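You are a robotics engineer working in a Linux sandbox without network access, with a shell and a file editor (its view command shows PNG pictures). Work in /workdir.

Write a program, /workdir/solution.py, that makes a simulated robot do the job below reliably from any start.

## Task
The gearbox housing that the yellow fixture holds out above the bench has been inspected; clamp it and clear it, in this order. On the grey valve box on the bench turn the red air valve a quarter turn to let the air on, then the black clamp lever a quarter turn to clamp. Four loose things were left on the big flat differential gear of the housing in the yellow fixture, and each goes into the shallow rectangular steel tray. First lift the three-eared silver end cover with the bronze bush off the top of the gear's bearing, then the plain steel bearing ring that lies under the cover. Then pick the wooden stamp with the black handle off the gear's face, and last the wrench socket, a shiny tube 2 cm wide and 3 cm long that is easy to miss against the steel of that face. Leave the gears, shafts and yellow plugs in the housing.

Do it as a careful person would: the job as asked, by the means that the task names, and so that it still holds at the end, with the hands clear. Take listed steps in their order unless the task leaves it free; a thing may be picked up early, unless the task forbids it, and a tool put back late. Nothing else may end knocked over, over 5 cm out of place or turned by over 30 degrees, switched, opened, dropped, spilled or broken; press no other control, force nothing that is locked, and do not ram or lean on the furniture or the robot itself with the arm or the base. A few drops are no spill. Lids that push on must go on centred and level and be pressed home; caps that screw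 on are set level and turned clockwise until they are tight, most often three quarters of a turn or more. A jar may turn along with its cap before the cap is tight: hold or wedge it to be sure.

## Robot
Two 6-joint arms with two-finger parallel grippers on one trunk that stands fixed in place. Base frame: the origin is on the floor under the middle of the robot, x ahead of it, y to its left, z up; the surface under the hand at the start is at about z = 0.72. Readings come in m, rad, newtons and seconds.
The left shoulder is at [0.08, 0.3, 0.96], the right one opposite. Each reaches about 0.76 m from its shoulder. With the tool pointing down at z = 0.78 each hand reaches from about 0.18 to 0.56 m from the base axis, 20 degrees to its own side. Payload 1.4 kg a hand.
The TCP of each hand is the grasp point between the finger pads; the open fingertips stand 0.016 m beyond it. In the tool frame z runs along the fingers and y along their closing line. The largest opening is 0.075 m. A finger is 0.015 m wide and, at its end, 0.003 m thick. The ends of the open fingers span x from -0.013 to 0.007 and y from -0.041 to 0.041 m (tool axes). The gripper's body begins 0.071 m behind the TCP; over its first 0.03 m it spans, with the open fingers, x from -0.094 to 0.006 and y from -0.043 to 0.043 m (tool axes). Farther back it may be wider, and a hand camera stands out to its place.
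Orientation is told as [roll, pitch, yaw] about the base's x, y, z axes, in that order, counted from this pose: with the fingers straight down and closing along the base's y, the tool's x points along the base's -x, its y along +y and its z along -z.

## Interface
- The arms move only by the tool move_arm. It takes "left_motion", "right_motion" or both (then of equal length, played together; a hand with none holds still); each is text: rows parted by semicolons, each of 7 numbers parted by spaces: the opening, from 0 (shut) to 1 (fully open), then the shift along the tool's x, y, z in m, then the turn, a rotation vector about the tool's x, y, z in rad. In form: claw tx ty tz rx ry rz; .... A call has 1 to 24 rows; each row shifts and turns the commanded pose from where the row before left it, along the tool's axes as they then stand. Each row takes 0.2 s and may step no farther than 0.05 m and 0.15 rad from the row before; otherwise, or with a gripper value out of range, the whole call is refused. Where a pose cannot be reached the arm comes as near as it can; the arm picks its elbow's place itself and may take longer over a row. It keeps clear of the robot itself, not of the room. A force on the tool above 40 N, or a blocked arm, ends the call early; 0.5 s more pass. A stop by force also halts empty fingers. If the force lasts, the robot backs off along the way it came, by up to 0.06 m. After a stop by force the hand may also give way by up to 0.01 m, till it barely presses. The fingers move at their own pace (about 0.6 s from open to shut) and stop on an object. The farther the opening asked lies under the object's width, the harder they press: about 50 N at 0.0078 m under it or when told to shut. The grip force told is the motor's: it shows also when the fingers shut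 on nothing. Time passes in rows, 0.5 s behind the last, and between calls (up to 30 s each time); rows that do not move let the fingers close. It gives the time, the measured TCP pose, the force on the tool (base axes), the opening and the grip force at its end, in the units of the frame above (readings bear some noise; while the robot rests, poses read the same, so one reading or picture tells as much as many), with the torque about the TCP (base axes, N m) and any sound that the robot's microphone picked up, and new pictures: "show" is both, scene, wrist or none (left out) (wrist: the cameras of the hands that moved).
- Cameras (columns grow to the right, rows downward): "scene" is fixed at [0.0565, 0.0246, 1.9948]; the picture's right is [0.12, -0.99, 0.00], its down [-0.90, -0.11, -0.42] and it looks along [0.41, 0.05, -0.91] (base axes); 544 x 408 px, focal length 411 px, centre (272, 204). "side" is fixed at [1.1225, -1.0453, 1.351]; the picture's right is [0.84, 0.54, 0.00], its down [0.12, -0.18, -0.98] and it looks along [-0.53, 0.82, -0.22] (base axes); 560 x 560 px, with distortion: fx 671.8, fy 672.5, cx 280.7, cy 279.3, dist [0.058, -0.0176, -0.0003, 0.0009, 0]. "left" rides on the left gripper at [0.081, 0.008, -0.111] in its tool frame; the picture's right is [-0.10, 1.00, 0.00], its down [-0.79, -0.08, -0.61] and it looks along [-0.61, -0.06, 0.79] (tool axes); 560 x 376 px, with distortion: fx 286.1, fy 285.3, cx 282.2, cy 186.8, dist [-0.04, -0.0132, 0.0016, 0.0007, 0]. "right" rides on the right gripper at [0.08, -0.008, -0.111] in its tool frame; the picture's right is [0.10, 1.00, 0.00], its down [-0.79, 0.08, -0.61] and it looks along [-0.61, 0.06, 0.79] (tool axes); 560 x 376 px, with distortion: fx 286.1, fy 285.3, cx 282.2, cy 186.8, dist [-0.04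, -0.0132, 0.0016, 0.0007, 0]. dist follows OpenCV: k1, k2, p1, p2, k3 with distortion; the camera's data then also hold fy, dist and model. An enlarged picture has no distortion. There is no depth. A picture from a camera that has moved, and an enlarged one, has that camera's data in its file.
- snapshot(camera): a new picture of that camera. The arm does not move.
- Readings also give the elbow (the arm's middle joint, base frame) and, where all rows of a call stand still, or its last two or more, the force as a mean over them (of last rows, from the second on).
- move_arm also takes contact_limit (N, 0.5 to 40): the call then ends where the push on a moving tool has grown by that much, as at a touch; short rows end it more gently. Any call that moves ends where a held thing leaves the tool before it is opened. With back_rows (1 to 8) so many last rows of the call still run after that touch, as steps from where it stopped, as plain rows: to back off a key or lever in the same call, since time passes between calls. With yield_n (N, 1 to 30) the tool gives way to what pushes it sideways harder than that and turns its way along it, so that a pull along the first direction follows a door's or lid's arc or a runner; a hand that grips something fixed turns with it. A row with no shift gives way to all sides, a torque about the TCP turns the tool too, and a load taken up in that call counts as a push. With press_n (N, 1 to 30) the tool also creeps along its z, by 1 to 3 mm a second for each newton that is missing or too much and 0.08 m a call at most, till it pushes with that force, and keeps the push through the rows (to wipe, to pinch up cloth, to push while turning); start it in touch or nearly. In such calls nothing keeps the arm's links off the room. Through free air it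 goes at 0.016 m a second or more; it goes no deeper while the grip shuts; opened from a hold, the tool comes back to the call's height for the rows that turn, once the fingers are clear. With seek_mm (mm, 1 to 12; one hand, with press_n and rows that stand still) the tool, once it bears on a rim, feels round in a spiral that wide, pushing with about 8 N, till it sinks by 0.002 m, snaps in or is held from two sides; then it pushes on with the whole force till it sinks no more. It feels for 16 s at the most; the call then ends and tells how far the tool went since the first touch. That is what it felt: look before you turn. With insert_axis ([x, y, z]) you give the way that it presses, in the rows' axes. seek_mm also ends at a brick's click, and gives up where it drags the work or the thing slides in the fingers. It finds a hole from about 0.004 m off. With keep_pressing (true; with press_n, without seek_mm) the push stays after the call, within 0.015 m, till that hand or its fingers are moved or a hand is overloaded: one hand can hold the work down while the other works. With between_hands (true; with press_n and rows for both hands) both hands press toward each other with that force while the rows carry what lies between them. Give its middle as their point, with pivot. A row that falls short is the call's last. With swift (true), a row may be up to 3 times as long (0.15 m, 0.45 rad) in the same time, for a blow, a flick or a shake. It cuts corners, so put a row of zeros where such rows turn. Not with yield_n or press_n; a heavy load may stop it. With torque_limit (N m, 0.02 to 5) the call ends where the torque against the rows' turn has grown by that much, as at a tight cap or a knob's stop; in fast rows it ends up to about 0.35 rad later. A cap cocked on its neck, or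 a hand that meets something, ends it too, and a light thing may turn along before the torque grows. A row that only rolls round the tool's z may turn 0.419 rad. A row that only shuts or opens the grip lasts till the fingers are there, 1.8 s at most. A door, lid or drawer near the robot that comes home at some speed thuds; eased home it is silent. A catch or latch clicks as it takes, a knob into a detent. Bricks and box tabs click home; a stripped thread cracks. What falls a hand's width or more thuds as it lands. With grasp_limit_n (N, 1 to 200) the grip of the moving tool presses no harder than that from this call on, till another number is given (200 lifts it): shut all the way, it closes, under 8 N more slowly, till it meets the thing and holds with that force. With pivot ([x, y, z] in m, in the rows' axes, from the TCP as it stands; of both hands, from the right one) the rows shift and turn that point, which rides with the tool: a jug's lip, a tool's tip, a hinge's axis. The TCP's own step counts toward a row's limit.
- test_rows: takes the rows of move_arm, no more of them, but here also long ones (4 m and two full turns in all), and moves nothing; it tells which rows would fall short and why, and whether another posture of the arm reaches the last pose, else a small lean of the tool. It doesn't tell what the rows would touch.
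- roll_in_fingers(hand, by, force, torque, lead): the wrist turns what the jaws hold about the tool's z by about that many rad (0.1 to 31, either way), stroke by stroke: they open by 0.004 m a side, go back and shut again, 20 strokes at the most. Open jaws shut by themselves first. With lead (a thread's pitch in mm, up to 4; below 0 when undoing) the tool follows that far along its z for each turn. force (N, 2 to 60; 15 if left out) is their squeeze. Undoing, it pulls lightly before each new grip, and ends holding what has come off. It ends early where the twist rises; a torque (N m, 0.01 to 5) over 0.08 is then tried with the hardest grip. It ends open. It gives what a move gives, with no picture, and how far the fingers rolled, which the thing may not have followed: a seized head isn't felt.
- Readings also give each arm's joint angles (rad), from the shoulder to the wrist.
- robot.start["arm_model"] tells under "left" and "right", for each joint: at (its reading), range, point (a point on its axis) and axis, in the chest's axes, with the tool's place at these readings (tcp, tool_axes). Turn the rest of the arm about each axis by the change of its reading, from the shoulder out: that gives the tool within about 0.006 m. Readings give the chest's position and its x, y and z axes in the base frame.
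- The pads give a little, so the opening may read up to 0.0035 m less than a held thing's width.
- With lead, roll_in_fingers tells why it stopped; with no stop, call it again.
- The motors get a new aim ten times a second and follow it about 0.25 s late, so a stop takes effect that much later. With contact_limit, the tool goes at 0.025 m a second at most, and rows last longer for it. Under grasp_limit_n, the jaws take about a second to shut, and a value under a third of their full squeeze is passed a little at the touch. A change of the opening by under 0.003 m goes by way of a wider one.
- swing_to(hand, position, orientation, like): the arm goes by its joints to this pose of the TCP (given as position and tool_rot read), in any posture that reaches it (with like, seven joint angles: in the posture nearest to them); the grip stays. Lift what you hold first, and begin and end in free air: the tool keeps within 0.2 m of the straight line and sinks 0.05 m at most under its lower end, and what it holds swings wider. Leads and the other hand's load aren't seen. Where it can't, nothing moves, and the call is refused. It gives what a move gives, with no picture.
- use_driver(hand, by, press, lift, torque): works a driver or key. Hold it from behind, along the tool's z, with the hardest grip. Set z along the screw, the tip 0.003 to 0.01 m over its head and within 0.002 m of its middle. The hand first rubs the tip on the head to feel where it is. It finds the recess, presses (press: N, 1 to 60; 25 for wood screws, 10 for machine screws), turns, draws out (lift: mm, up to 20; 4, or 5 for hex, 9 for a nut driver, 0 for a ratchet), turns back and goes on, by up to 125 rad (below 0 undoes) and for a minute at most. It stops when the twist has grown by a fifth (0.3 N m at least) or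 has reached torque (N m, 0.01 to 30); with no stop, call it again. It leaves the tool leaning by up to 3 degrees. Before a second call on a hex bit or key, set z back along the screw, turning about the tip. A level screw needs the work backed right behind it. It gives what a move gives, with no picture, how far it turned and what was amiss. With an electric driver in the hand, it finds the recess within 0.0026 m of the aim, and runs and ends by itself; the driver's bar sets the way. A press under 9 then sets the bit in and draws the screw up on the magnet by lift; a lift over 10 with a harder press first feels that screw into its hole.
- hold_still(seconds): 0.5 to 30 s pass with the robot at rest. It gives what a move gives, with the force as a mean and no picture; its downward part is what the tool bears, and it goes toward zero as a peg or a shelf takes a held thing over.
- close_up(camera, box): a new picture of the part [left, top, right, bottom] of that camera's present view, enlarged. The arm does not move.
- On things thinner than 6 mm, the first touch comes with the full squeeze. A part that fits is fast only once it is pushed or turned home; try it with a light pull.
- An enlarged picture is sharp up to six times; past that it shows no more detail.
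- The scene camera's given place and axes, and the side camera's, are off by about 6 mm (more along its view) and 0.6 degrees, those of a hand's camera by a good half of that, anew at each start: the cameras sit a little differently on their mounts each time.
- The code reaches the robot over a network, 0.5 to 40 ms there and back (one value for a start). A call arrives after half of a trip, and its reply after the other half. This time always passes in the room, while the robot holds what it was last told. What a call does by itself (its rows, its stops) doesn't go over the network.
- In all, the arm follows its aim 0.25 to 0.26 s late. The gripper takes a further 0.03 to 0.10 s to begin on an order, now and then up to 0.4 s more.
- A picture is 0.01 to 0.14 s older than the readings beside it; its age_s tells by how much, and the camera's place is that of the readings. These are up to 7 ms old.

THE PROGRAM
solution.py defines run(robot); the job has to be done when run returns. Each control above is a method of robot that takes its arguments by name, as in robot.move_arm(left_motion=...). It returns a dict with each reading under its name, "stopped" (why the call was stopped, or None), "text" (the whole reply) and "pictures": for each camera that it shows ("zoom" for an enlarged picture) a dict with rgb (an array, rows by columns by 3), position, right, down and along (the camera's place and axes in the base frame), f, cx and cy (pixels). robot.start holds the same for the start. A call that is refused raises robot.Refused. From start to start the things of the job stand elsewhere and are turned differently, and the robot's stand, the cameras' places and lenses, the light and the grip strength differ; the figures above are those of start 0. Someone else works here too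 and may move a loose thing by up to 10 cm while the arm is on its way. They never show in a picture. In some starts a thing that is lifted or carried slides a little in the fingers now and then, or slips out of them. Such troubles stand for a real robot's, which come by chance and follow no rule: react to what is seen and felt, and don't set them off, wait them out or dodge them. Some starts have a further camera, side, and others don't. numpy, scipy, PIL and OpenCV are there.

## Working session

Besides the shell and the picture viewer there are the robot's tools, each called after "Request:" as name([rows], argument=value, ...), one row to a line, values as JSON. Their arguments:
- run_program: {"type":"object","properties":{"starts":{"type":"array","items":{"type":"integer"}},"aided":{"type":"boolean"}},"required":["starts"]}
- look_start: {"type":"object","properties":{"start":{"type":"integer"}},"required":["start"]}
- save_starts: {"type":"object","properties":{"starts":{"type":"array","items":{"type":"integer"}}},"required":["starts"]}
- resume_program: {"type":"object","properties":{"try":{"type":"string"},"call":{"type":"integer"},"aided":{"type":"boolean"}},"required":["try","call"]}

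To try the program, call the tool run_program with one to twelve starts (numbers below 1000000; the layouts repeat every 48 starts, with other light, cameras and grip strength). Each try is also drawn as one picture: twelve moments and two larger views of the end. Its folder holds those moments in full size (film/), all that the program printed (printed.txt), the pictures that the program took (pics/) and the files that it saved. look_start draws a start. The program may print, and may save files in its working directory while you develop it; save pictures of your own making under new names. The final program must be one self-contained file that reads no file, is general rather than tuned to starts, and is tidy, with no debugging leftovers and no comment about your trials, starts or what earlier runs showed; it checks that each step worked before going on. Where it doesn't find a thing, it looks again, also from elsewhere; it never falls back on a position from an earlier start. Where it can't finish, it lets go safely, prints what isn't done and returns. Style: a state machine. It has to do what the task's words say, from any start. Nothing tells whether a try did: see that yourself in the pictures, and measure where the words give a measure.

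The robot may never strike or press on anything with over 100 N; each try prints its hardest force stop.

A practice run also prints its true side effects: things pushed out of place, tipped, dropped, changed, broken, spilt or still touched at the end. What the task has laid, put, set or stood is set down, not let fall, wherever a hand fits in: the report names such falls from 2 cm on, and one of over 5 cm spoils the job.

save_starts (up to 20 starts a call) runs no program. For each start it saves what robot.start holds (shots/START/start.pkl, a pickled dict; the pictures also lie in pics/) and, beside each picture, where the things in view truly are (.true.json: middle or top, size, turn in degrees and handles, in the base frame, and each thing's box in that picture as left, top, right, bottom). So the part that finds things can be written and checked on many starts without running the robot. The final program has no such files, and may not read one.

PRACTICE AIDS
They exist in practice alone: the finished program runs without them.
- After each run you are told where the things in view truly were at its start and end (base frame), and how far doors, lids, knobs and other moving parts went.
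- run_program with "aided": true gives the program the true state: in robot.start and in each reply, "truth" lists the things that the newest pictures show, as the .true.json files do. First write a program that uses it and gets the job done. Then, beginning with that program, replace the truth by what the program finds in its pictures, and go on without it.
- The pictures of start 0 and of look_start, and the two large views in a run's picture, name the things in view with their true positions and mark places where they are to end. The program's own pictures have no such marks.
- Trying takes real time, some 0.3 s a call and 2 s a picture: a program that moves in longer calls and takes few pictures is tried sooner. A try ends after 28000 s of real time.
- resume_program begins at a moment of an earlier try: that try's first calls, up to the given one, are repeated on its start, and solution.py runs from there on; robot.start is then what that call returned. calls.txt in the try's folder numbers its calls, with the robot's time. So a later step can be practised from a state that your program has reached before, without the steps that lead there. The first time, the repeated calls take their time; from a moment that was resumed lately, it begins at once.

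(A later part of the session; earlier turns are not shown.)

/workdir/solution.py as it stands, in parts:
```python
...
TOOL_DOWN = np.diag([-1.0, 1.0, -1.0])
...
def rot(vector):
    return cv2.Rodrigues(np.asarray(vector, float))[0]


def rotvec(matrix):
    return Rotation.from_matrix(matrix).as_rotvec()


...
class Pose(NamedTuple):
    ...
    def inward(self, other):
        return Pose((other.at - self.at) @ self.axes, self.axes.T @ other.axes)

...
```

```bash
cd /workdir; sed -n '/\[10[5-9].\..\]/p;/\[1[01][0-9]\..\]/p;/\[1[23][0-9]\..\]/p' runs/013_start0/moves.txt | cut -c1-165; echo; sed -n '/\[2[3-6][0-9]\..\]/p' runs/013_start0/moves.txt | cut -c1-165
```

```text
[100.7] left 3 cmd [ 605.9  249.8 1239.8] read-cmd [-0.1 -0.6  1.7] [-0.  -0.1 -0.2] F [ 7.2 -1.1  7.7] w 68.9 [0.1, 0.39, 0.0, 0.81, 0.64, 1.6, 0.03] ["left joints 
[101.6] left 2 cmd [ 604.2  249.3 1244.8] read-cmd [ 3.  -1.4 -4.9] [ 0.1  0.8 -0.2] F [-0.6  0.4 -2.5] w 68.9 [0.1, 0.39, 0.0, 0.82, 0.63, 1.6, 0.03] ["left joints 
[102.5] left 2 cmd [ 601.   250.2 1251.4] read-cmd [ 3.6 -1.3 -5.3] [0.1 0.7 0. ] F [ 9.6 -0.6  6.2] w 68.9 [0.1, 0.38, 0.0, 0.83, 0.61, 1.6, 0.04] ["left joints all
[103.9] left 4 cmd [ 622.2  248.4 1243.7] read-cmd [-2.8 -1.1  2.3] [-0.  -0.2 -0.1] F [-7.1  1.2 -6.5] w 68.9 [0.1, 0.44, 0.0, 0.75, 0.61, 1.6, 0.04] ["left joints 
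[105.0] left 3 cmd [ 628.   248.  1236.5] read-cmd [-2.9 -1.1  6.9] [-0.1 -0.8 -0.1] F [-3.6  0.3 -3. ] w 68.9 [0.1, 0.48, 0.0, 0.7, 0.63, 1.6, 0.03] ["left joints a
[106.0] left 2 cmd [ 628.1  248.  1231.8] read-cmd [-1.3 -0.9  6.9] [-0. -1. -0.] F [-6.3  0.3 -5.3] w 68.9 [0.1, 0.48, 0.0, 0.72, 0.62, 1.6, 0.03] ["left joints all
[107.0] left 2 cmd [ 626.5  247.9 1231.9] read-cmd [ 1.  -1.1  7.1] [ 0.  -1.6 -0. ] F [ 4.4 -0.8  5. ] w 68.9 [0.1, 0.48, 0.0, 0.72, 0.62, 1.6, 0.03] ["left joints 
[108.3] left 3 cmd [ 626.5  247.9 1231.9] read-cmd [ 0.7 -1.1  7.2] [ 0.  -1.5  0. ] F [-4.1  0.4  0.5] w 53.1 [0.1, 0.48, 0.0, 0.72, 0.62, 1.6, 0.03] ["left joints 
[110.2] left 7 cmd [ 597.7  250.4 1263.7] read-cmd [  6.8  -1.  -20.9] [0.5 2.9 0.1] F [4.2 0.1 0.5] w 53.1 [0.1, 0.49, 0.0, 0.59, 0.81, 1.6, 0.03] ["left joints all
[112.4] left 8 cmd [ 392.8  267.5 1243.5] read-cmd [ -0.3   0.5 -11.1] [ 0.4  2.7 -0.1] F [3.1 0.2 2.9] w 53.1 [0.11, -0.12, 0.0, 1.12, 1.18, 1.61, 0.04] ["left join
[114.9] left 10 cmd [381.4 274.8 950. ] read-cmd [-5.1 -0.5 -1.8] [0.1 1.3 0.1] F [ 0.  -0.7  1.3] w 53.1 [0.08, -0.13, 0.0, 2.12, 0.62, 1.57, -0.0] ["left joints al
[118.0] left 10 cmd [365.9 -15.2 870. ] read-cmd [-3.6  5.2 -4.2] [0.9 0.8 0.5] F [-5.3  5.8 -2.4] w 53.1 [0.8, 0.44, 0.0, 1.78, 0.46, 1.56, -0.03] ["left joints all
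[121.3] left 6 cmd [348.2 -75.9 809.4] read-cmd [-3.3  6.9 -8.3] [ 2.   1.5 -0.1] F [0.  0.6 1.4] w 53.1 [0.94, 0.54, 0.0, 2.23, -0.55, 1.66, 0.08] ["left joints all
[122.5] left 3 cmd [351.5 -82.8 817.7] read-cmd [ -4.5   8.8 -11.3] [ 2.6  1.8 -0.3] F [-0.1  1.3  0.5] w 53.1 [0.94, 0.54, 0.0, 2.23, -0.58, 1.66, 0.08] ["left join
[123.4] left 2 cmd [352.7 -84.7 820.7] read-cmd [ -5.9  10.4 -14.3] [ 3.   2.1 -0.3] F [-3.3  4.4 -0.5] w 53.1 [0.94, 0.54, 0.0, 2.23, -0.58, 1.66, 0.09] ["left join
[124.4] left 2 cmd [354.1 -86.3 823.7] read-cmd [ -5.3  10.  -14.2] [ 2.7  1.9 -0.2] F [ 0.5  0.5 -2. ] w 53.1 [0.94, 0.54, 0.0, 2.23, -0.6, 1.67, 0.09] ["left joint
[126.2] left 3 cmd [355.8 -88.3 809.1] read-cmd [ -6.   11.1 -11.9] [ 2.7  1.9 -0.1] F [-3.4  3.7  2.4] w 53.1 [0.94, 0.58, 0.0, 2.23, -0.65, 1.67, 0.1] ["left joint
[127.1] left 2 cmd [356.  -89.  806.6] read-cmd [ -5.9   9.1 -10.7] [ 2.5  1.6 -0.1] F [-1.7  4.7  1.3] w 53.1 [0.94, 0.59, 0.0, 2.22, -0.64, 1.67, 0.1] ["left joint
[128.1] left 2 cmd [355.9 -87.  805.5] read-cmd [-5.1  8.1 -9.8] [2.3 1.4 0.1] F [-1.7  0.5  0.4] w 53.1 [0.94, 0.59, 0.0, 2.22, -0.65, 1.67, 0.1] ["left joints allo
[130.0] left 7 cmd [355.9 -87.  758.5] read-cmd [-0.3  1.   3.5] [ 0.1 -0.2  0.2] F [-2.3  2.4  3.5] w 53.1 [0.94, 0.74, 0.0, 2.21, -0.83, 1.67, 0.1] ["left joints a
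[131.8] left 3 cmd [355.9 -87.  758.5] read-cmd [-0.5  0.8  3.8] [ 0.1 -0.2  0.2] F [ 0.6 -0.8 -0.6] w 68.9 [0.94, 0.74, 0.0, 2.21, -0.83, 1.67, 0.1] ["left joints a
[133.7] left 7 cmd [350.4 -81.  801.4] read-cmd [ 1.8 -1.1 -2.2] [-0.  -0.2  0. ] F [ 1.3 -1.6 -3.8] w 68.9 [0.94, 0.6, 0.0, 2.24, -0.72, 1.67, 0.1] ["left joints al
[135.8] left 8 cmd [350.5 -24.6 875.2] read-cmd [-0.6  1.   2. ] [-0.5 -0.3  0.4] F [-4.2  1.8 -0.3] w 68.9 [0.84, 0.38, 0.0, 1.83, 0.4, 1.58, 0.05] ["left joints al

[230.1] left 2 cmd [ 517.8  232.3 1246.7] read-cmd [ 20.8 -21.4 -22.4] [ 0.   0.1 -0.1] F [ 5.1 -1.   6.4] w 49.9 [0.19, 0.3, 0.0, 0.82, 0.92, 1.6, 0.03] ["left join
[231.1] left 2 cmd [ 515.6  232.7 1252.7] read-cmd [ 21.2 -21.7 -25.4] [0.  0.7 0.1] F [-3.1  0.9 -4.2] w 49.9 [0.19, 0.3, 0.0, 0.81, 0.93, 1.6, 0.04] ["left joints 
[232.0] left 2 cmd [ 515.2  233.  1255.7] read-cmd [ 21.8 -21.9 -24.5] [-0.1  0.6  0.3] F [-0.8  0.2 -2.4] w 49.9 [0.19, 0.29, 0.0, 0.81, 0.92, 1.6, 0.03] ["left joi
[232.9] left 2 cmd [ 514.7  233.2 1254.8] read-cmd [ 21.3 -21.9 -23.3] [-0.1  0.5  0. ] F [-0.6  0.1 -1.6] w 49.9 [0.19, 0.29, 0.0, 0.81, 0.92, 1.59, 0.03] ["left jo
[234.3] left 4 cmd [ 534.   229.8 1242.8] read-cmd [ 16.4 -21.1 -17.7] [-0.2 -0.1  0.1] F [0.7 0.4 1.2] w 49.9 [0.19, 0.32, 0.0, 0.81, 0.88, 1.59, 0.03] ["left joint
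[235.5] left 3 cmd [ 539.3  229.  1236. ] read-cmd [ 15.2 -21.4 -12.6] [-0.4 -0.8 -0.2] F [ 3.2 -0.7  5.6] w 49.9 [0.19, 0.34, 0.0, 0.79, 0.88, 1.59, 0.03] ["left jo
[236.7] left 2 cmd [ 540.5  229.3 1231. ] read-cmd [ 17.2 -21.3 -15.3] [-0.3 -0.6 -0.1] F [-7.3  1.4 -8.2] w 49.9 [0.19, 0.35, 0.0, 0.81, 0.87, 1.6, 0.03] ["left joi
[237.6] left 2 cmd [ 538.5  229.2 1233.6] read-cmd [ 19.2 -21.8 -16.4] [-0.3 -0.6 -0.2] F [-5.7  0.9 -5.1] w 49.9 [0.19, 0.35, 0.0, 0.8, 0.88, 1.6, 0.03] ["left join
[239.1] left 3 cmd [ 538.5  229.2 1233.6] read-cmd [ 18.9 -21.9 -14.8] [-0.2 -0.7 -0.2] F [-2.1  0.4  0.3] w 22.8 [0.19, 0.35, 0.0, 0.79, 0.88, 1.6, 0.03] ["left joi
[241.3] left 8 cmd [ 512.2  233.9 1271.2] read-cmd [ 18.5 -21.8 -17.9] [-0.2 -0.5 -0.3] F [-6.9  1.4 -7.7] w 22.8 [0.19, 0.42, 0.0, 0.48, 1.13, 1.6, 0.03] ["left joi
[243.0] left 6 cmd [ 391.   267.2 1242.1] read-cmd [ 20.1 -22.6 -22.3] [ 0.2  0.5 -0.6] F [ 4.  -1.1  5.9] w 22.8 [0.19, -0.13, 0.0, 1.23, 1.04, 1.67, 0.08] ["left j
[245.6] left 10 cmd [365.5 268.9 950.1] read-cmd [ 21.3 -21.3 -15.6] [ 0.1 -0.6 -0.1] F [-1.6 -0.8  1.6] w 22.8 [0.18, -0.12, 0.0, 2.18, 0.48, 1.63, 0.1] ["left join
[248.7] left 10 cmd [350.  -21.1 870.1] read-cmd [ 22.7 -19.9 -17.9] [-0.2 -0.5  0.6] F [-4.7  5.1  0.7] w 22.8 [0.83, 0.52, 0.0, 1.72, 0.37, 1.58, 0.04] ["left join
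[252.0] left 6 cmd [436.3 -11.1 845.6] read-cmd [ 21.9 -22.5 -15.1] [0.  0.  0.1] F [ 0.  -0.5  2.4] w 22.8 [0.65, 0.59, 0.0, 1.99, -0.41, 1.42, -0.07] ["left joints
[253.8] left 6 cmd [414.4  11.5 860.6] read-cmd [ 18.3 -21.6 -26.8] [0.8 1.1 0.2] F [ 3.6 -4.3 -2.4] w 22.8 [0.65, 0.49, 0.0, 2.13, -0.42, 1.41, -0.08] ["left joints
[254.9] left 3 cmd [417.9  10.5 872.4] read-cmd [ 17.9 -21.2 -28. ] [ 0.9  1.  -0. ] F [ 4.6 -3.5 -3.6] w 22.8 [0.64, 0.47, 0.0, 2.14, -0.42, 1.41, -0.08] ["left joi
[257.0] left 4 cmd [420.9  13.4 853.9] read-cmd [ 21.3 -23.1 -16.5] [-0.1 -0.2  0.1] F [-1.8  0.1  1.5] w 22.8 [0.63, 0.5, 0.0, 2.14, -0.49, 1.4, -0.09] ["left joint
[258.1] left 3 cmd [417.9  15.  843.5] read-cmd [ 21.4 -22.6 -15.7] [-0.3 -0.6  0.1] F [-0.9  0.9  1.2] w 22.8 [0.63, 0.52, 0.0, 2.15, -0.49, 1.4, -0.09] ["left join
[260.0] left 7 cmd [417.9  15.  796.5] read-cmd [ 23.5 -24.2 -11. ] [-0.6 -0.8  0.1] F [-2.5  0.   3.6] w 22.8 [0.63, 0.66, 0.0, 2.15, -0.64, 1.4, -0.09] ["left join
[261.8] left 3 cmd [417.9  15.  796.5] read-cmd [ 23.4 -24.6 -10.5] [-0.6 -0.8  0.1] F [-0.4 -0.6  0.3] w 49.6 [0.63, 0.66, 0.0, 2.15, -0.64, 1.4, -0.09] ["left join
[263.7] left 7 cmd [412.4  21.  839.4] read-cmd [ 22.8 -23.  -22.4] [-0.1 -0.2  0.2] F [ 3.2 -3.  -3.9] w 49.6 [0.62, 0.53, 0.0, 2.18, -0.53, 1.39, -0.09] ["left joi
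[265.8] left 7 cmd [352.4 -18.5 871.9] read-cmd [ 22.8 -20.6 -16. ] [-0.4 -0.7 -0.1] F [-6.   5.8  0.3] w 49.6 [0.82, 0.51, 0.0, 1.72, 0.37, 1.56, 0.01] ["left joint
```

```bash
cd /workdir; cat src/10*.py src/20*.py src/30*.py src/40*.py > solution.py; cat >> solution.py <<'E'

def run(robot):
    np.set_printoptions(suppress=True, linewidth=200, precision=1)
    rd = lambda r: Pose(np.array(r['left_position']), Rotation.from_euler('xyz', r['left_tool_rot']).as_matrix() @ TOOL_DOWN)
    p = rd(robot.start)
    S = {'c': Pose(p.at - np.array([1.7, 1.0, 2.7]) / 1000, rot(np.radians([.3, .8, .2])) @ p.axes)}
    def go(v, pitch=0, n=2, still=0):
        rows = []
        for k in range(n):
            c = S['c']; g = Pose(c.at + np.array(v) / 1000 / n, c.axes @ rot([0, math.radians(pitch) / n, 0]))
            s = c.inward(g); S['c'] = g
            rows.append('0 %f %f %f %f %f %f' % (*s.at, *rotvec(s.axes)))
        r = robot.move_arm(left_motion='; '.join(rows + ['0 0 0 0 0 0 0'] * still))
        p = rd(r)
        print(v, pitch, n, 't', r['time_s'], (p.at - S['c'].at) * 1000, '%.1f' % np.degrees(rotvec(p.axes @ S['c'].axes.T))[1], r['left_contact_force'], r['left_joint angles'][3:5], (r['stopped'] or '')[:20])
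        if r['stopped']: S['c'] = p
    go([0, 0, 50], 0, 7)
    go([-150, 0, 10], 0, 7)
    go([-20, 0, 0], 0, 3)
    go([20, 0, 0], 0, 3)
    go([0, 0, -20], 0, 3)
    go([0, 0, 20], 0, 3)
    go([0, 0, 0], 0, 3)
    go([0, 0, 15], -5, 3)
    go([0, 0, -15], 5, 3)
    go([-20, 0, 0], 0, 10)
    go([0, 0, -40], 0, 3)
    go([0, 0, -4], 0, 2)
    go([0, 0, 40], 0, 3)
    go([0, 0, -30], 15, 4)
    go([0, 0, -60], 0, 4)
    go([0, 0, 30], -10, 4)
E
grep -h "right" runs/013_start15/moves.txt | sed -n '36,60p' | cut -c1-130
```

```text
[ 53.5] right 3 cmd [ 675.3 -254.4  785.1] read-cmd [-7.6 61.1  9.7] [6.3 0.5 5.5] F [-3.6  7.1  2.2] w 0.0 [0.15, 1.17, 0.0, 0.83
[ 54.4] right 2 cmd [ 676.6 -261.6  784.2] read-cmd [-8.8 67.5 10.6] [7.3 0.7 5.9] F [-10.2   7.9   3.3] w 0.0 [0.14, 1.17, 0.0, 0
[ 55.4] right 2 cmd [ 677.7 -261.6  783.3] read-cmd [-9.7 67.5 11.8] [7.3 0.9 5.9] F [-3.7  9.3  2.6] w 0.0 [0.14, 1.17, 0.0, 0.84
[ 56.5] right 3 cmd [ 677.1 -272.8  783.3] read-cmd [ 6.4  0.8 15.4] [ 0.9 -1.7 -0.1] F [-0.4 -0.8  1.8] w 0.0 [0.04, 1.17, 0.0, 0
[ 59.0] right 9 cmd [ 661.9 -218.6  778.5] read-cmd [ 17.3 -45.1  13.2] [-4.1 -3.6 -4.2] F [-2.5 -7.8  1.9] w 0.0 [0.07, 1.17, 0.0
[ 60.9] right 7 cmd [ 651.  -172.6  780.7] read-cmd [10.5  1.7 10.4] [-0.4 -3.2  0.1] F [1.6 0.2 1. ] w 0.0 [0.19, 1.17, 0.0, 0.86
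[ 62.8] right 7 cmd [ 657.7 -219.5  783.5] read-cmd [ 4.9 20.2  8.3] [ 2.8 -1.7  1.7] F [-4.   2.4  1.2] w 0.0 [0.14, 1.17, 0.0, 0
[ 64.2] right 4 cmd [ 663.4 -238.   785.7] read-cmd [ 7.5 18.4  8.8] [ 2.4 -2.   1.7] F [-5.5  1.6  1.8] w 0.0 [0.12, 1.16, 0.0, 0
[ 65.3] right 3 cmd [ 660.1 -248.7  785.7] read-cmd [ 9.4 11.7  5.6] [ 1.7 -2.1  1. ] F [12.3  3.1  1.5] w 0.0 [0.1, 1.15, 0.0, 0.
[ 66.4] right 3 cmd [ 655.5 -240.2  788.3] read-cmd [12.8  3.9  3.3] [ 0.7 -2.9  0.5] F [11.7  1.5 -2.1] w 0.0 [0.1, 1.13, 0.0, 0.
[ 67.6] right 3 cmd [ 652.2 -232.3  790.6] read-cmd [12.8 -1.3  1.5] [-0.2 -3.3  0.2] F [ 9.1  0.3 -2.5] w 0.0 [0.1, 1.13, 0.0, 0.
[ 68.7] right 3 cmd [ 646.3 -241.9  790.6] read-cmd [14.   5.   3.2] [ 0.1 -3.4  0.2] F [-1.6  1.1 -0.3] w 0.0 [0.09, 1.09, 0.0, 0
[ 69.9] right 3 cmd [ 638.3 -249.8  790.6] read-cmd [15.8  8.8  6. ] [ 0.8 -3.4  0.3] F [10.1  1.4 -1.8] w 0.0 [0.08, 1.05, 0.0, 1
[ 71.0] right 3 cmd [ 628.7 -255.5  790.6] read-cmd [21.   8.4 11.4] [ 0.9 -5.   0.3] F [13.5  2.2 -0.9] w 0.0 [0.07, 1.0, 0.0, 1.
[ 72.1] right 3 cmd [ 620.4 -260.   782.5] read-cmd [28.6 11.5 19.6] [ 1.4 -6.7  0.4] F [14.4  3.8 -0.2] w 0.0 [0.07, 0.98, 0.0, 1
[ 73.3] right 3 cmd [ 612.8 -263.1  774.3] read-cmd [36.  14.2 27.8] [ 2.  -8.4  0.7] F [9.3 2.4 0.9] w 0.0 [0.07, 0.96, 0.0, 1.26
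[ 74.4] right 3 cmd [ 605.5 -265.8  766.1] read-cmd [43.3 16.8 35.8] [  2.7 -10.7   1.2] F [10.4  3.2  2.3] w 0.0 [0.07, 0.93, 0.0
[ 75.6] right 3 cmd [ 598.1 -268.4  758.1] read-cmd [50.1 19.3 43.6] [  3.3 -11.9   1.5] F [9.7 2.  3.1] w 0.0 [0.07, 0.92, 0.0, 1
[ 76.7] right 3 cmd [ 591.4 -270.9  750.3] read-cmd [56.3 21.4 51.3] [  3.8 -14.    1.7] F [12.6  3.4  2.7] w 0.0 [0.07, 0.9, 0.0,
[ 78.6] right 7 cmd [ 626.1 -255.5  772.1] read-cmd [22.9  7.3 29.3] [ 1.5 -6.3  0.7] F [-4.6  0.9  2.6] w 0.0 [0.08, 0.96, 0.0, 1
[ 80.8] right 8 cmd [ 554.3 -168.2  889.4] read-cmd [ 1.9 -0.  -5.8] [0.2 0.1 0.3] F [6.5 1.  0.1] w 0.0 [0.25, 0.71, 0.0, 1.28, 0
[ 85.3] right 15 cmd [ 272.8 -529.6  980.1] read-cmd [-0.1  2.7  1.5] [ 0.1 -0.4  0.2] F [-2.5  3.4 -3.6] w 75.0 [-0.82, 0.15, 0.0
```

Request:
resume_program(try="013_start8", call=82)

```text
start 8: the program ran to its end; ended at 131 s after 16 calls; force stops 0; side effects: end cover is still touched; picture: runs/015_start8/film.png
truly, at the start (base frame, m): red air valve middle [0.53, -0.146, 0.794], turned to 0.0 degrees (shut 0.0, open 90.0); black clamp lever middle [0.546, -0.255, 0.794], turned to 90.0 degrees (shut 0.0, open 90.0); bearing end cover middle [0.58, 0.246, 1.227], turned -90.0 degrees; steel drip tray middle [0.307, -0.179, 0.732], turned -163.0 degrees; bearing outer ring middle [0.577, 0.249, 1.209], turned -90.0 degrees; inspection stamp middle [0.508, 0.208, 1.195], turned -59.0 degrees; socket middle [0.515, 0.29, 1.175], turned -90.0 degrees; taper roller bearing middle [0.51, 0.31, 0.735], turned -90.0 degrees; taper roller bearing middle [0.51, 0.23, 0.735], turned -60.0 degrees; taper roller bearing middle [0.51, 0.15, 0.735], turned -30.0 degrees; blue parts tray middle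 [0.56, 0.19, 0.729], turned -90.0 degrees; taper roller bearing middle [0.51, 0.07, 0.735], turned 0.0 degrees; differential gear middle [0.577, 0.249, 1.111], turned -39.0 degrees; plugs drawer middle [0.336, -0.07, 0.597], slid to 0.0 (shut 0.0, open 0.36); gauge plunger middle [0.59, -0.63, 0.801], slid to -0.0 (shut 0.0, open 0.037); bolts drawer middle [0.336, -0.57, 0.597], slid to 0.0 (shut 0.0, open 0.36)
truly, at the end (base frame, m): red air valve middle [0.546, -0.13, 0.794], turned to 90.0 degrees (shut 0.0, open 90.0); black clamp lever middle [0.53, -0.271, 0.794], turned to -0.0 degrees (shut 0.0, open 90.0); bearing end cover middle [0.401, 0.246, 1.203], turned -90.0 degrees; steel drip tray middle [0.307, -0.179, 0.732], turned -163.0 degrees; bearing outer ring middle [0.577, 0.249, 1.209], turned -90.0 degrees; inspection stamp middle [0.508, 0.209, 1.195], turned -59.0 degrees; socket middle [0.515, 0.29, 1.175], turned -90.0 degrees; bronze bush middle [0.403, 0.246, 1.214], slid to 0.0 (shut 0.0, open 0.011); differential gear middle [0.577, 0.249, 1.111], turned -39.0 degrees; short-pinion output shaft middle [0.632, 0.135, 1.082], turned -22.0 degrees; wide-gear output shaft middle [0.708, 0.261, 1.079], turned -5.0 degrees; gearbox housing middle [0.656, 0.218, 1.061], turned -39.0 degrees; yellow dust plug middle [0.693, 0.053, 1.151], turned -66.0 degrees; input shaft middle [0.736, 0.173, 1.125], turned 12.0 degrees; gauge lifting lever middle [0.595, -0.674, 0.858], turned to -0.0 degrees (shut 0.0, open 60.0); gauge plunger middle [0.59, -0.63, 0.801], slid to -0.0 (shut 0.0, open 0.037)
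truly, parts that move: red air valve turns from 0 (shut) to 90 (open) degrees: 0 at the start, 0 to 90 on the way, 90 at the end; black clamp lever turns from 0 (shut) to 90 (open) degrees: 90 at the start, -0 to 90 on the way, -0 at the end; plugs drawer slides from 0 (shut) to 360 (open) mm: 0 at the start, 0 to 0 on the way, 0 at the end; gauge plunger slides from 0 (shut) to 37 (open) mm: -0 at the start, -0 to -0 on the way, -0 at the end; bolts drawer slides from 0 (shut) to 360 (open) mm: 0 at the start, 0 to 0 on the way, 0 at the end; bronze bush slides from 0 (shut) to 11 (open) mm: 0 at the start, 0 to 0 on the way, 0 at the end; yellow clamp jaw slides from -3 (shut) to 40 (open) mm: 0.7 at the start, 0.7 to 0.7 on the way, 0.7 at the end; gauge lifting lever turns from 0 (shut) to 60 (open) degrees: -0 at the start, -0 to -0 on the way, -0 at the end
[0, 0, 50] 0 7 t 111.7 [  1.8   2.  -19.5] 3.4 [-8.8, 1.4, -11.9] [0.923, 0.579] 
[-150, 0, 10] 0 7 t 113.6 [  3.2   0.7 -15.4] 3.3 [1.8, -1.1, 5.0] [1.304, 0.689] 
[-20, 0, 0] 0 3 t 114.7 [  3.5   0.1 -14.8] 3.1 [2.9, -0.2, 3.1] [1.332, 0.717] 
[20, 0, 0] 0 3 t 115.9 [ -0.5  -0.1 -22.6] 4.6 [-1.9, -0.4, -6.3] [1.318, 0.709] 
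[0, 0, -20] 0 3 t 117.0 [  1.9   0.3 -19.5] 4.4 [1.4, -1.1, 2.5] [1.438, 0.63] 
[0, 0, 20] 0 3 t 118.2 [  1.8   1.1 -18.6] 3.3 [-3.1, 0.7, -11.1] [1.325, 0.681] 
[0, 0, 0] 0 3 t 119.3 [  2.    0.8 -18.1] 3.3 [-2.5, 0.2, -6.3] [1.321, 0.682] 
[0, 0, 15] -5 3 t 120.5 [  3.8   0.9 -22.4] 4.6 [1.5, -1.3, 1.8] [1.36, 0.602] 
[0, 0, -15] 5 3 t 121.6 [  1.1   1.2 -19.2] 3.2 [-1.6, 0.0, -6.3] [1.335, 0.675] 
[-20, 0, 0] 0 10 t 124.2 [  3.   -0.6 -15.6] 2.9 [3.3, 0.4, 2.7] [1.344, 0.707] 
[0, 0, -40] 0 3 t 125.3 [  1.    0.1 -19.6] 4.3 [3.5, -0.5, 4.0] [1.597, 0.583] 
[0, 0, -4] 0 2 t 126.2 [  1.1   0.5 -19.8] 4.3 [1.8, -0.7, 1.9] [1.623, 0.569] 
[0, 0, 40] 0 3 t 127.4 [  0.6   1.1 -18.3] 3.3 [-2.1, 0.1, -7.7] [1.384, 0.696] 
[0, 0, -30] 15 4 t 128.8 [ -1.7   0.4 -13.6] 3.0 [-1.9, 1.5, -7.5] [1.094, 1.063] 
[0, 0, -60] 0 4 t 130.1 [ -1.1   2.2 -17.8] 4.0 [3.2, -1.8, 3.8] [1.536, 0.817] 
[0, 0, 30] -10 4 t 131.4 [  0.4   2.  -18.5] 4.0 [2.6, -2.2, 4.9] [1.614, 0.641]
```

```bash
cd /workdir; python - <<'E'
s=open('solution.py').read()
i=s.index("    go([0, 0, 50], 0, 7)")
s=s[:i]+'''    go([0, 0, 75], 0, 10)
    go([-60, 0, 0], 0, 18)
    go([60, 0, 10], 0, 9)
    go([0, 0, 12], -4, 12)
    go([0, 0, 0], 0, 4)
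    go([-4, 0, 0], 0, 2)
    go([0, 0, 10], -2, 2)
    go([0, 20, 10], -2, 12)
    go([-150, 0, 10], 0, 7)
'''
s=s.replace("(r['stopped'] or '')[:20]","(r['stopped'] or '')[:50], 'reach' in r['text']")
open('solution.py','w').write(s)
E
```

```text
(no output)
```

Request:
resume_program(try="013_start8", call=82)

```text
start 8: the program ran to its end; ended at 130 s after 9 calls; force stops 0; side effects: end cover is still touched; picture: runs/016_start8/film.png
truly, at the start (base frame, m): red air valve middle [0.53, -0.146, 0.794], turned to 0.0 degrees (shut 0.0, open 90.0); black clamp lever middle [0.546, -0.255, 0.794], turned to 90.0 degrees (shut 0.0, open 90.0); bearing end cover middle [0.58, 0.246, 1.227], turned -90.0 degrees; steel drip tray middle [0.307, -0.179, 0.732], turned -163.0 degrees; bearing outer ring middle [0.577, 0.249, 1.209], turned -90.0 degrees; inspection stamp middle [0.508, 0.208, 1.195], turned -59.0 degrees; socket middle [0.515, 0.29, 1.175], turned -90.0 degrees; taper roller bearing middle [0.51, 0.31, 0.735], turned -90.0 degrees; taper roller bearing middle [0.51, 0.23, 0.735], turned -60.0 degrees; taper roller bearing middle [0.51, 0.15, 0.735], turned -30.0 degrees; blue parts tray middle [0.56, 0.19, 0.729], turned -90.0 degrees; taper roller bearing middle [0.51, 0.07, 0.735], turned 0.0 degrees; differential gear middle [0.577, 0.249, 1.111], turned -39.0 degrees; plugs drawer middle [0.336, -0.07, 0.597], slid to 0.0 (shut 0.0, open 0.36); gauge plunger middle [0.59, -0.63, 0.801], slid to -0.0 (shut 0.0, open 0.037); bolts drawer middle [0.336, -0.57, 0.597], slid to 0.0 (shut 0.0, open 0.36)
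truly, at the end (base frame, m): red air valve middle [0.546, -0.13, 0.794], turned to 90.0 degrees (shut 0.0, open 90.0); black clamp lever middle [0.53, -0.271, 0.794], turned to -0.0 degrees (shut 0.0, open 90.0); bearing end cover middle [0.417, 0.264, 1.337], turned -90.0 degrees; steel drip tray middle [0.307, -0.179, 0.732], turned -163.0 degrees; bearing outer ring middle [0.577, 0.249, 1.209], turned -90.0 degrees; inspection stamp middle [0.508, 0.209, 1.195], turned -59.0 degrees; socket middle [0.515, 0.29, 1.175], turned -90.0 degrees; bronze bush middle [0.416, 0.264, 1.348], slid to 0.0 (shut 0.0, open 0.011); differential gear middle [0.577, 0.249, 1.111], turned -39.0 degrees; short-pinion output shaft middle [0.632, 0.135, 1.082], turned -22.0 degrees; gauge lifting lever middle [0.595, -0.674, 0.858], turned to -0.0 degrees (shut 0.0, open 60.0); gauge plunger middle [0.59, -0.63, 0.801], slid to -0.0 (shut 0.0, open 0.037); bolts drawer middle [0.336, -0.57, 0.597], slid to 0.0 (shut 0.0, open 0.36); wide-gear output shaft middle [0.708, 0.261, 1.079], turned -5.0 degrees; yellow dust plug middle [0.693, 0.053, 1.151], turned -66.0 degrees; gearbox housing middle [0.656, 0.218, 1.061], turned -39.0 degrees
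truly, parts that move: red air valve turns from 0 (shut) to 90 (open) degrees: 0 at the start, 0 to 90 on the way, 90 at the end; black clamp lever turns from 0 (shut) to 90 (open) degrees: 90 at the start, -0 to 90 on the way, -0 at the end; plugs drawer slides from 0 (shut) to 360 (open) mm: 0 at the start, 0 to 0 on the way, 0 at the end; gauge plunger slides from 0 (shut) to 37 (open) mm: -0 at the start, -0 to -0 on the way, -0 at the end; bolts drawer slides from 0 (shut) to 360 (open) mm: 0 at the start, 0 to 0 on the way, 0 at the end; bronze bush slides from 0 (shut) to 11 (open) mm: 0 at the start, 0 to 0 on the way, 0 at the end; yellow clamp jaw slides from -3 (shut) to 40 (open) mm: 0.7 at the start, 0.7 to 0.7 on the way, 0.7 at the end; gauge lifting lever turns from 0 (shut) to 60 (open) degrees: -0 at the start, -0 to -0 on the way, -0 at the end
[0, 0, 75] 0 10 t 112.1 [  2.5   1.5 -16.4] 3.1 [-6.8, 1.3, -10.5] [0.553, 0.791]  False
[-60, 0, 0] 0 18 t 116.3 [  6.4   2.4 -25. ] 4.9 [1.9, -0.3, 1.6] [0.932, 0.724]  False
[60, 0, 10] 0 9 t 119.1 [ -2.3   0.1 -29.2] 5.6 [-3.0, -1.0, -4.5] [0.328, 0.958] stopped in row 9 (left hand): the arm was blocked; True
[0, 0, 12] -4 12 t 122.1 [  9.   -1.  -21.6] 3.5 [5.9, -0.7, 5.9] [0.552, 0.812]  False
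[0, 0, 0] 0 4 t 123.4 [  9.1  -1.3 -22.1] 3.5 [6.2, -1.0, 4.4] [0.564, 0.803]  False
[-4, 0, 0] 0 2 t 124.4 [  8.4  -0.6 -20.3] 3.2 [6.8, -0.8, 6.3] [0.607, 0.785]  False
[0, 0, 10] -2 2 t 125.3 [  6.7  -0.9 -18. ] 3.0 [4.8, 0.0, 3.7] [0.597, 0.761]  False
[0, 20, 10] -2 12 t 128.3 [  5.4  -0.3 -12.9] 2.3 [3.0, -1.0, 2.9] [0.578, 0.74]  False
[-150, 0, 10] 0 7 t 130.2 [ 1.9  1.5 -8.6] 1.3 [2.8, 1.1, 6.2] [1.112, 0.757]  False
```

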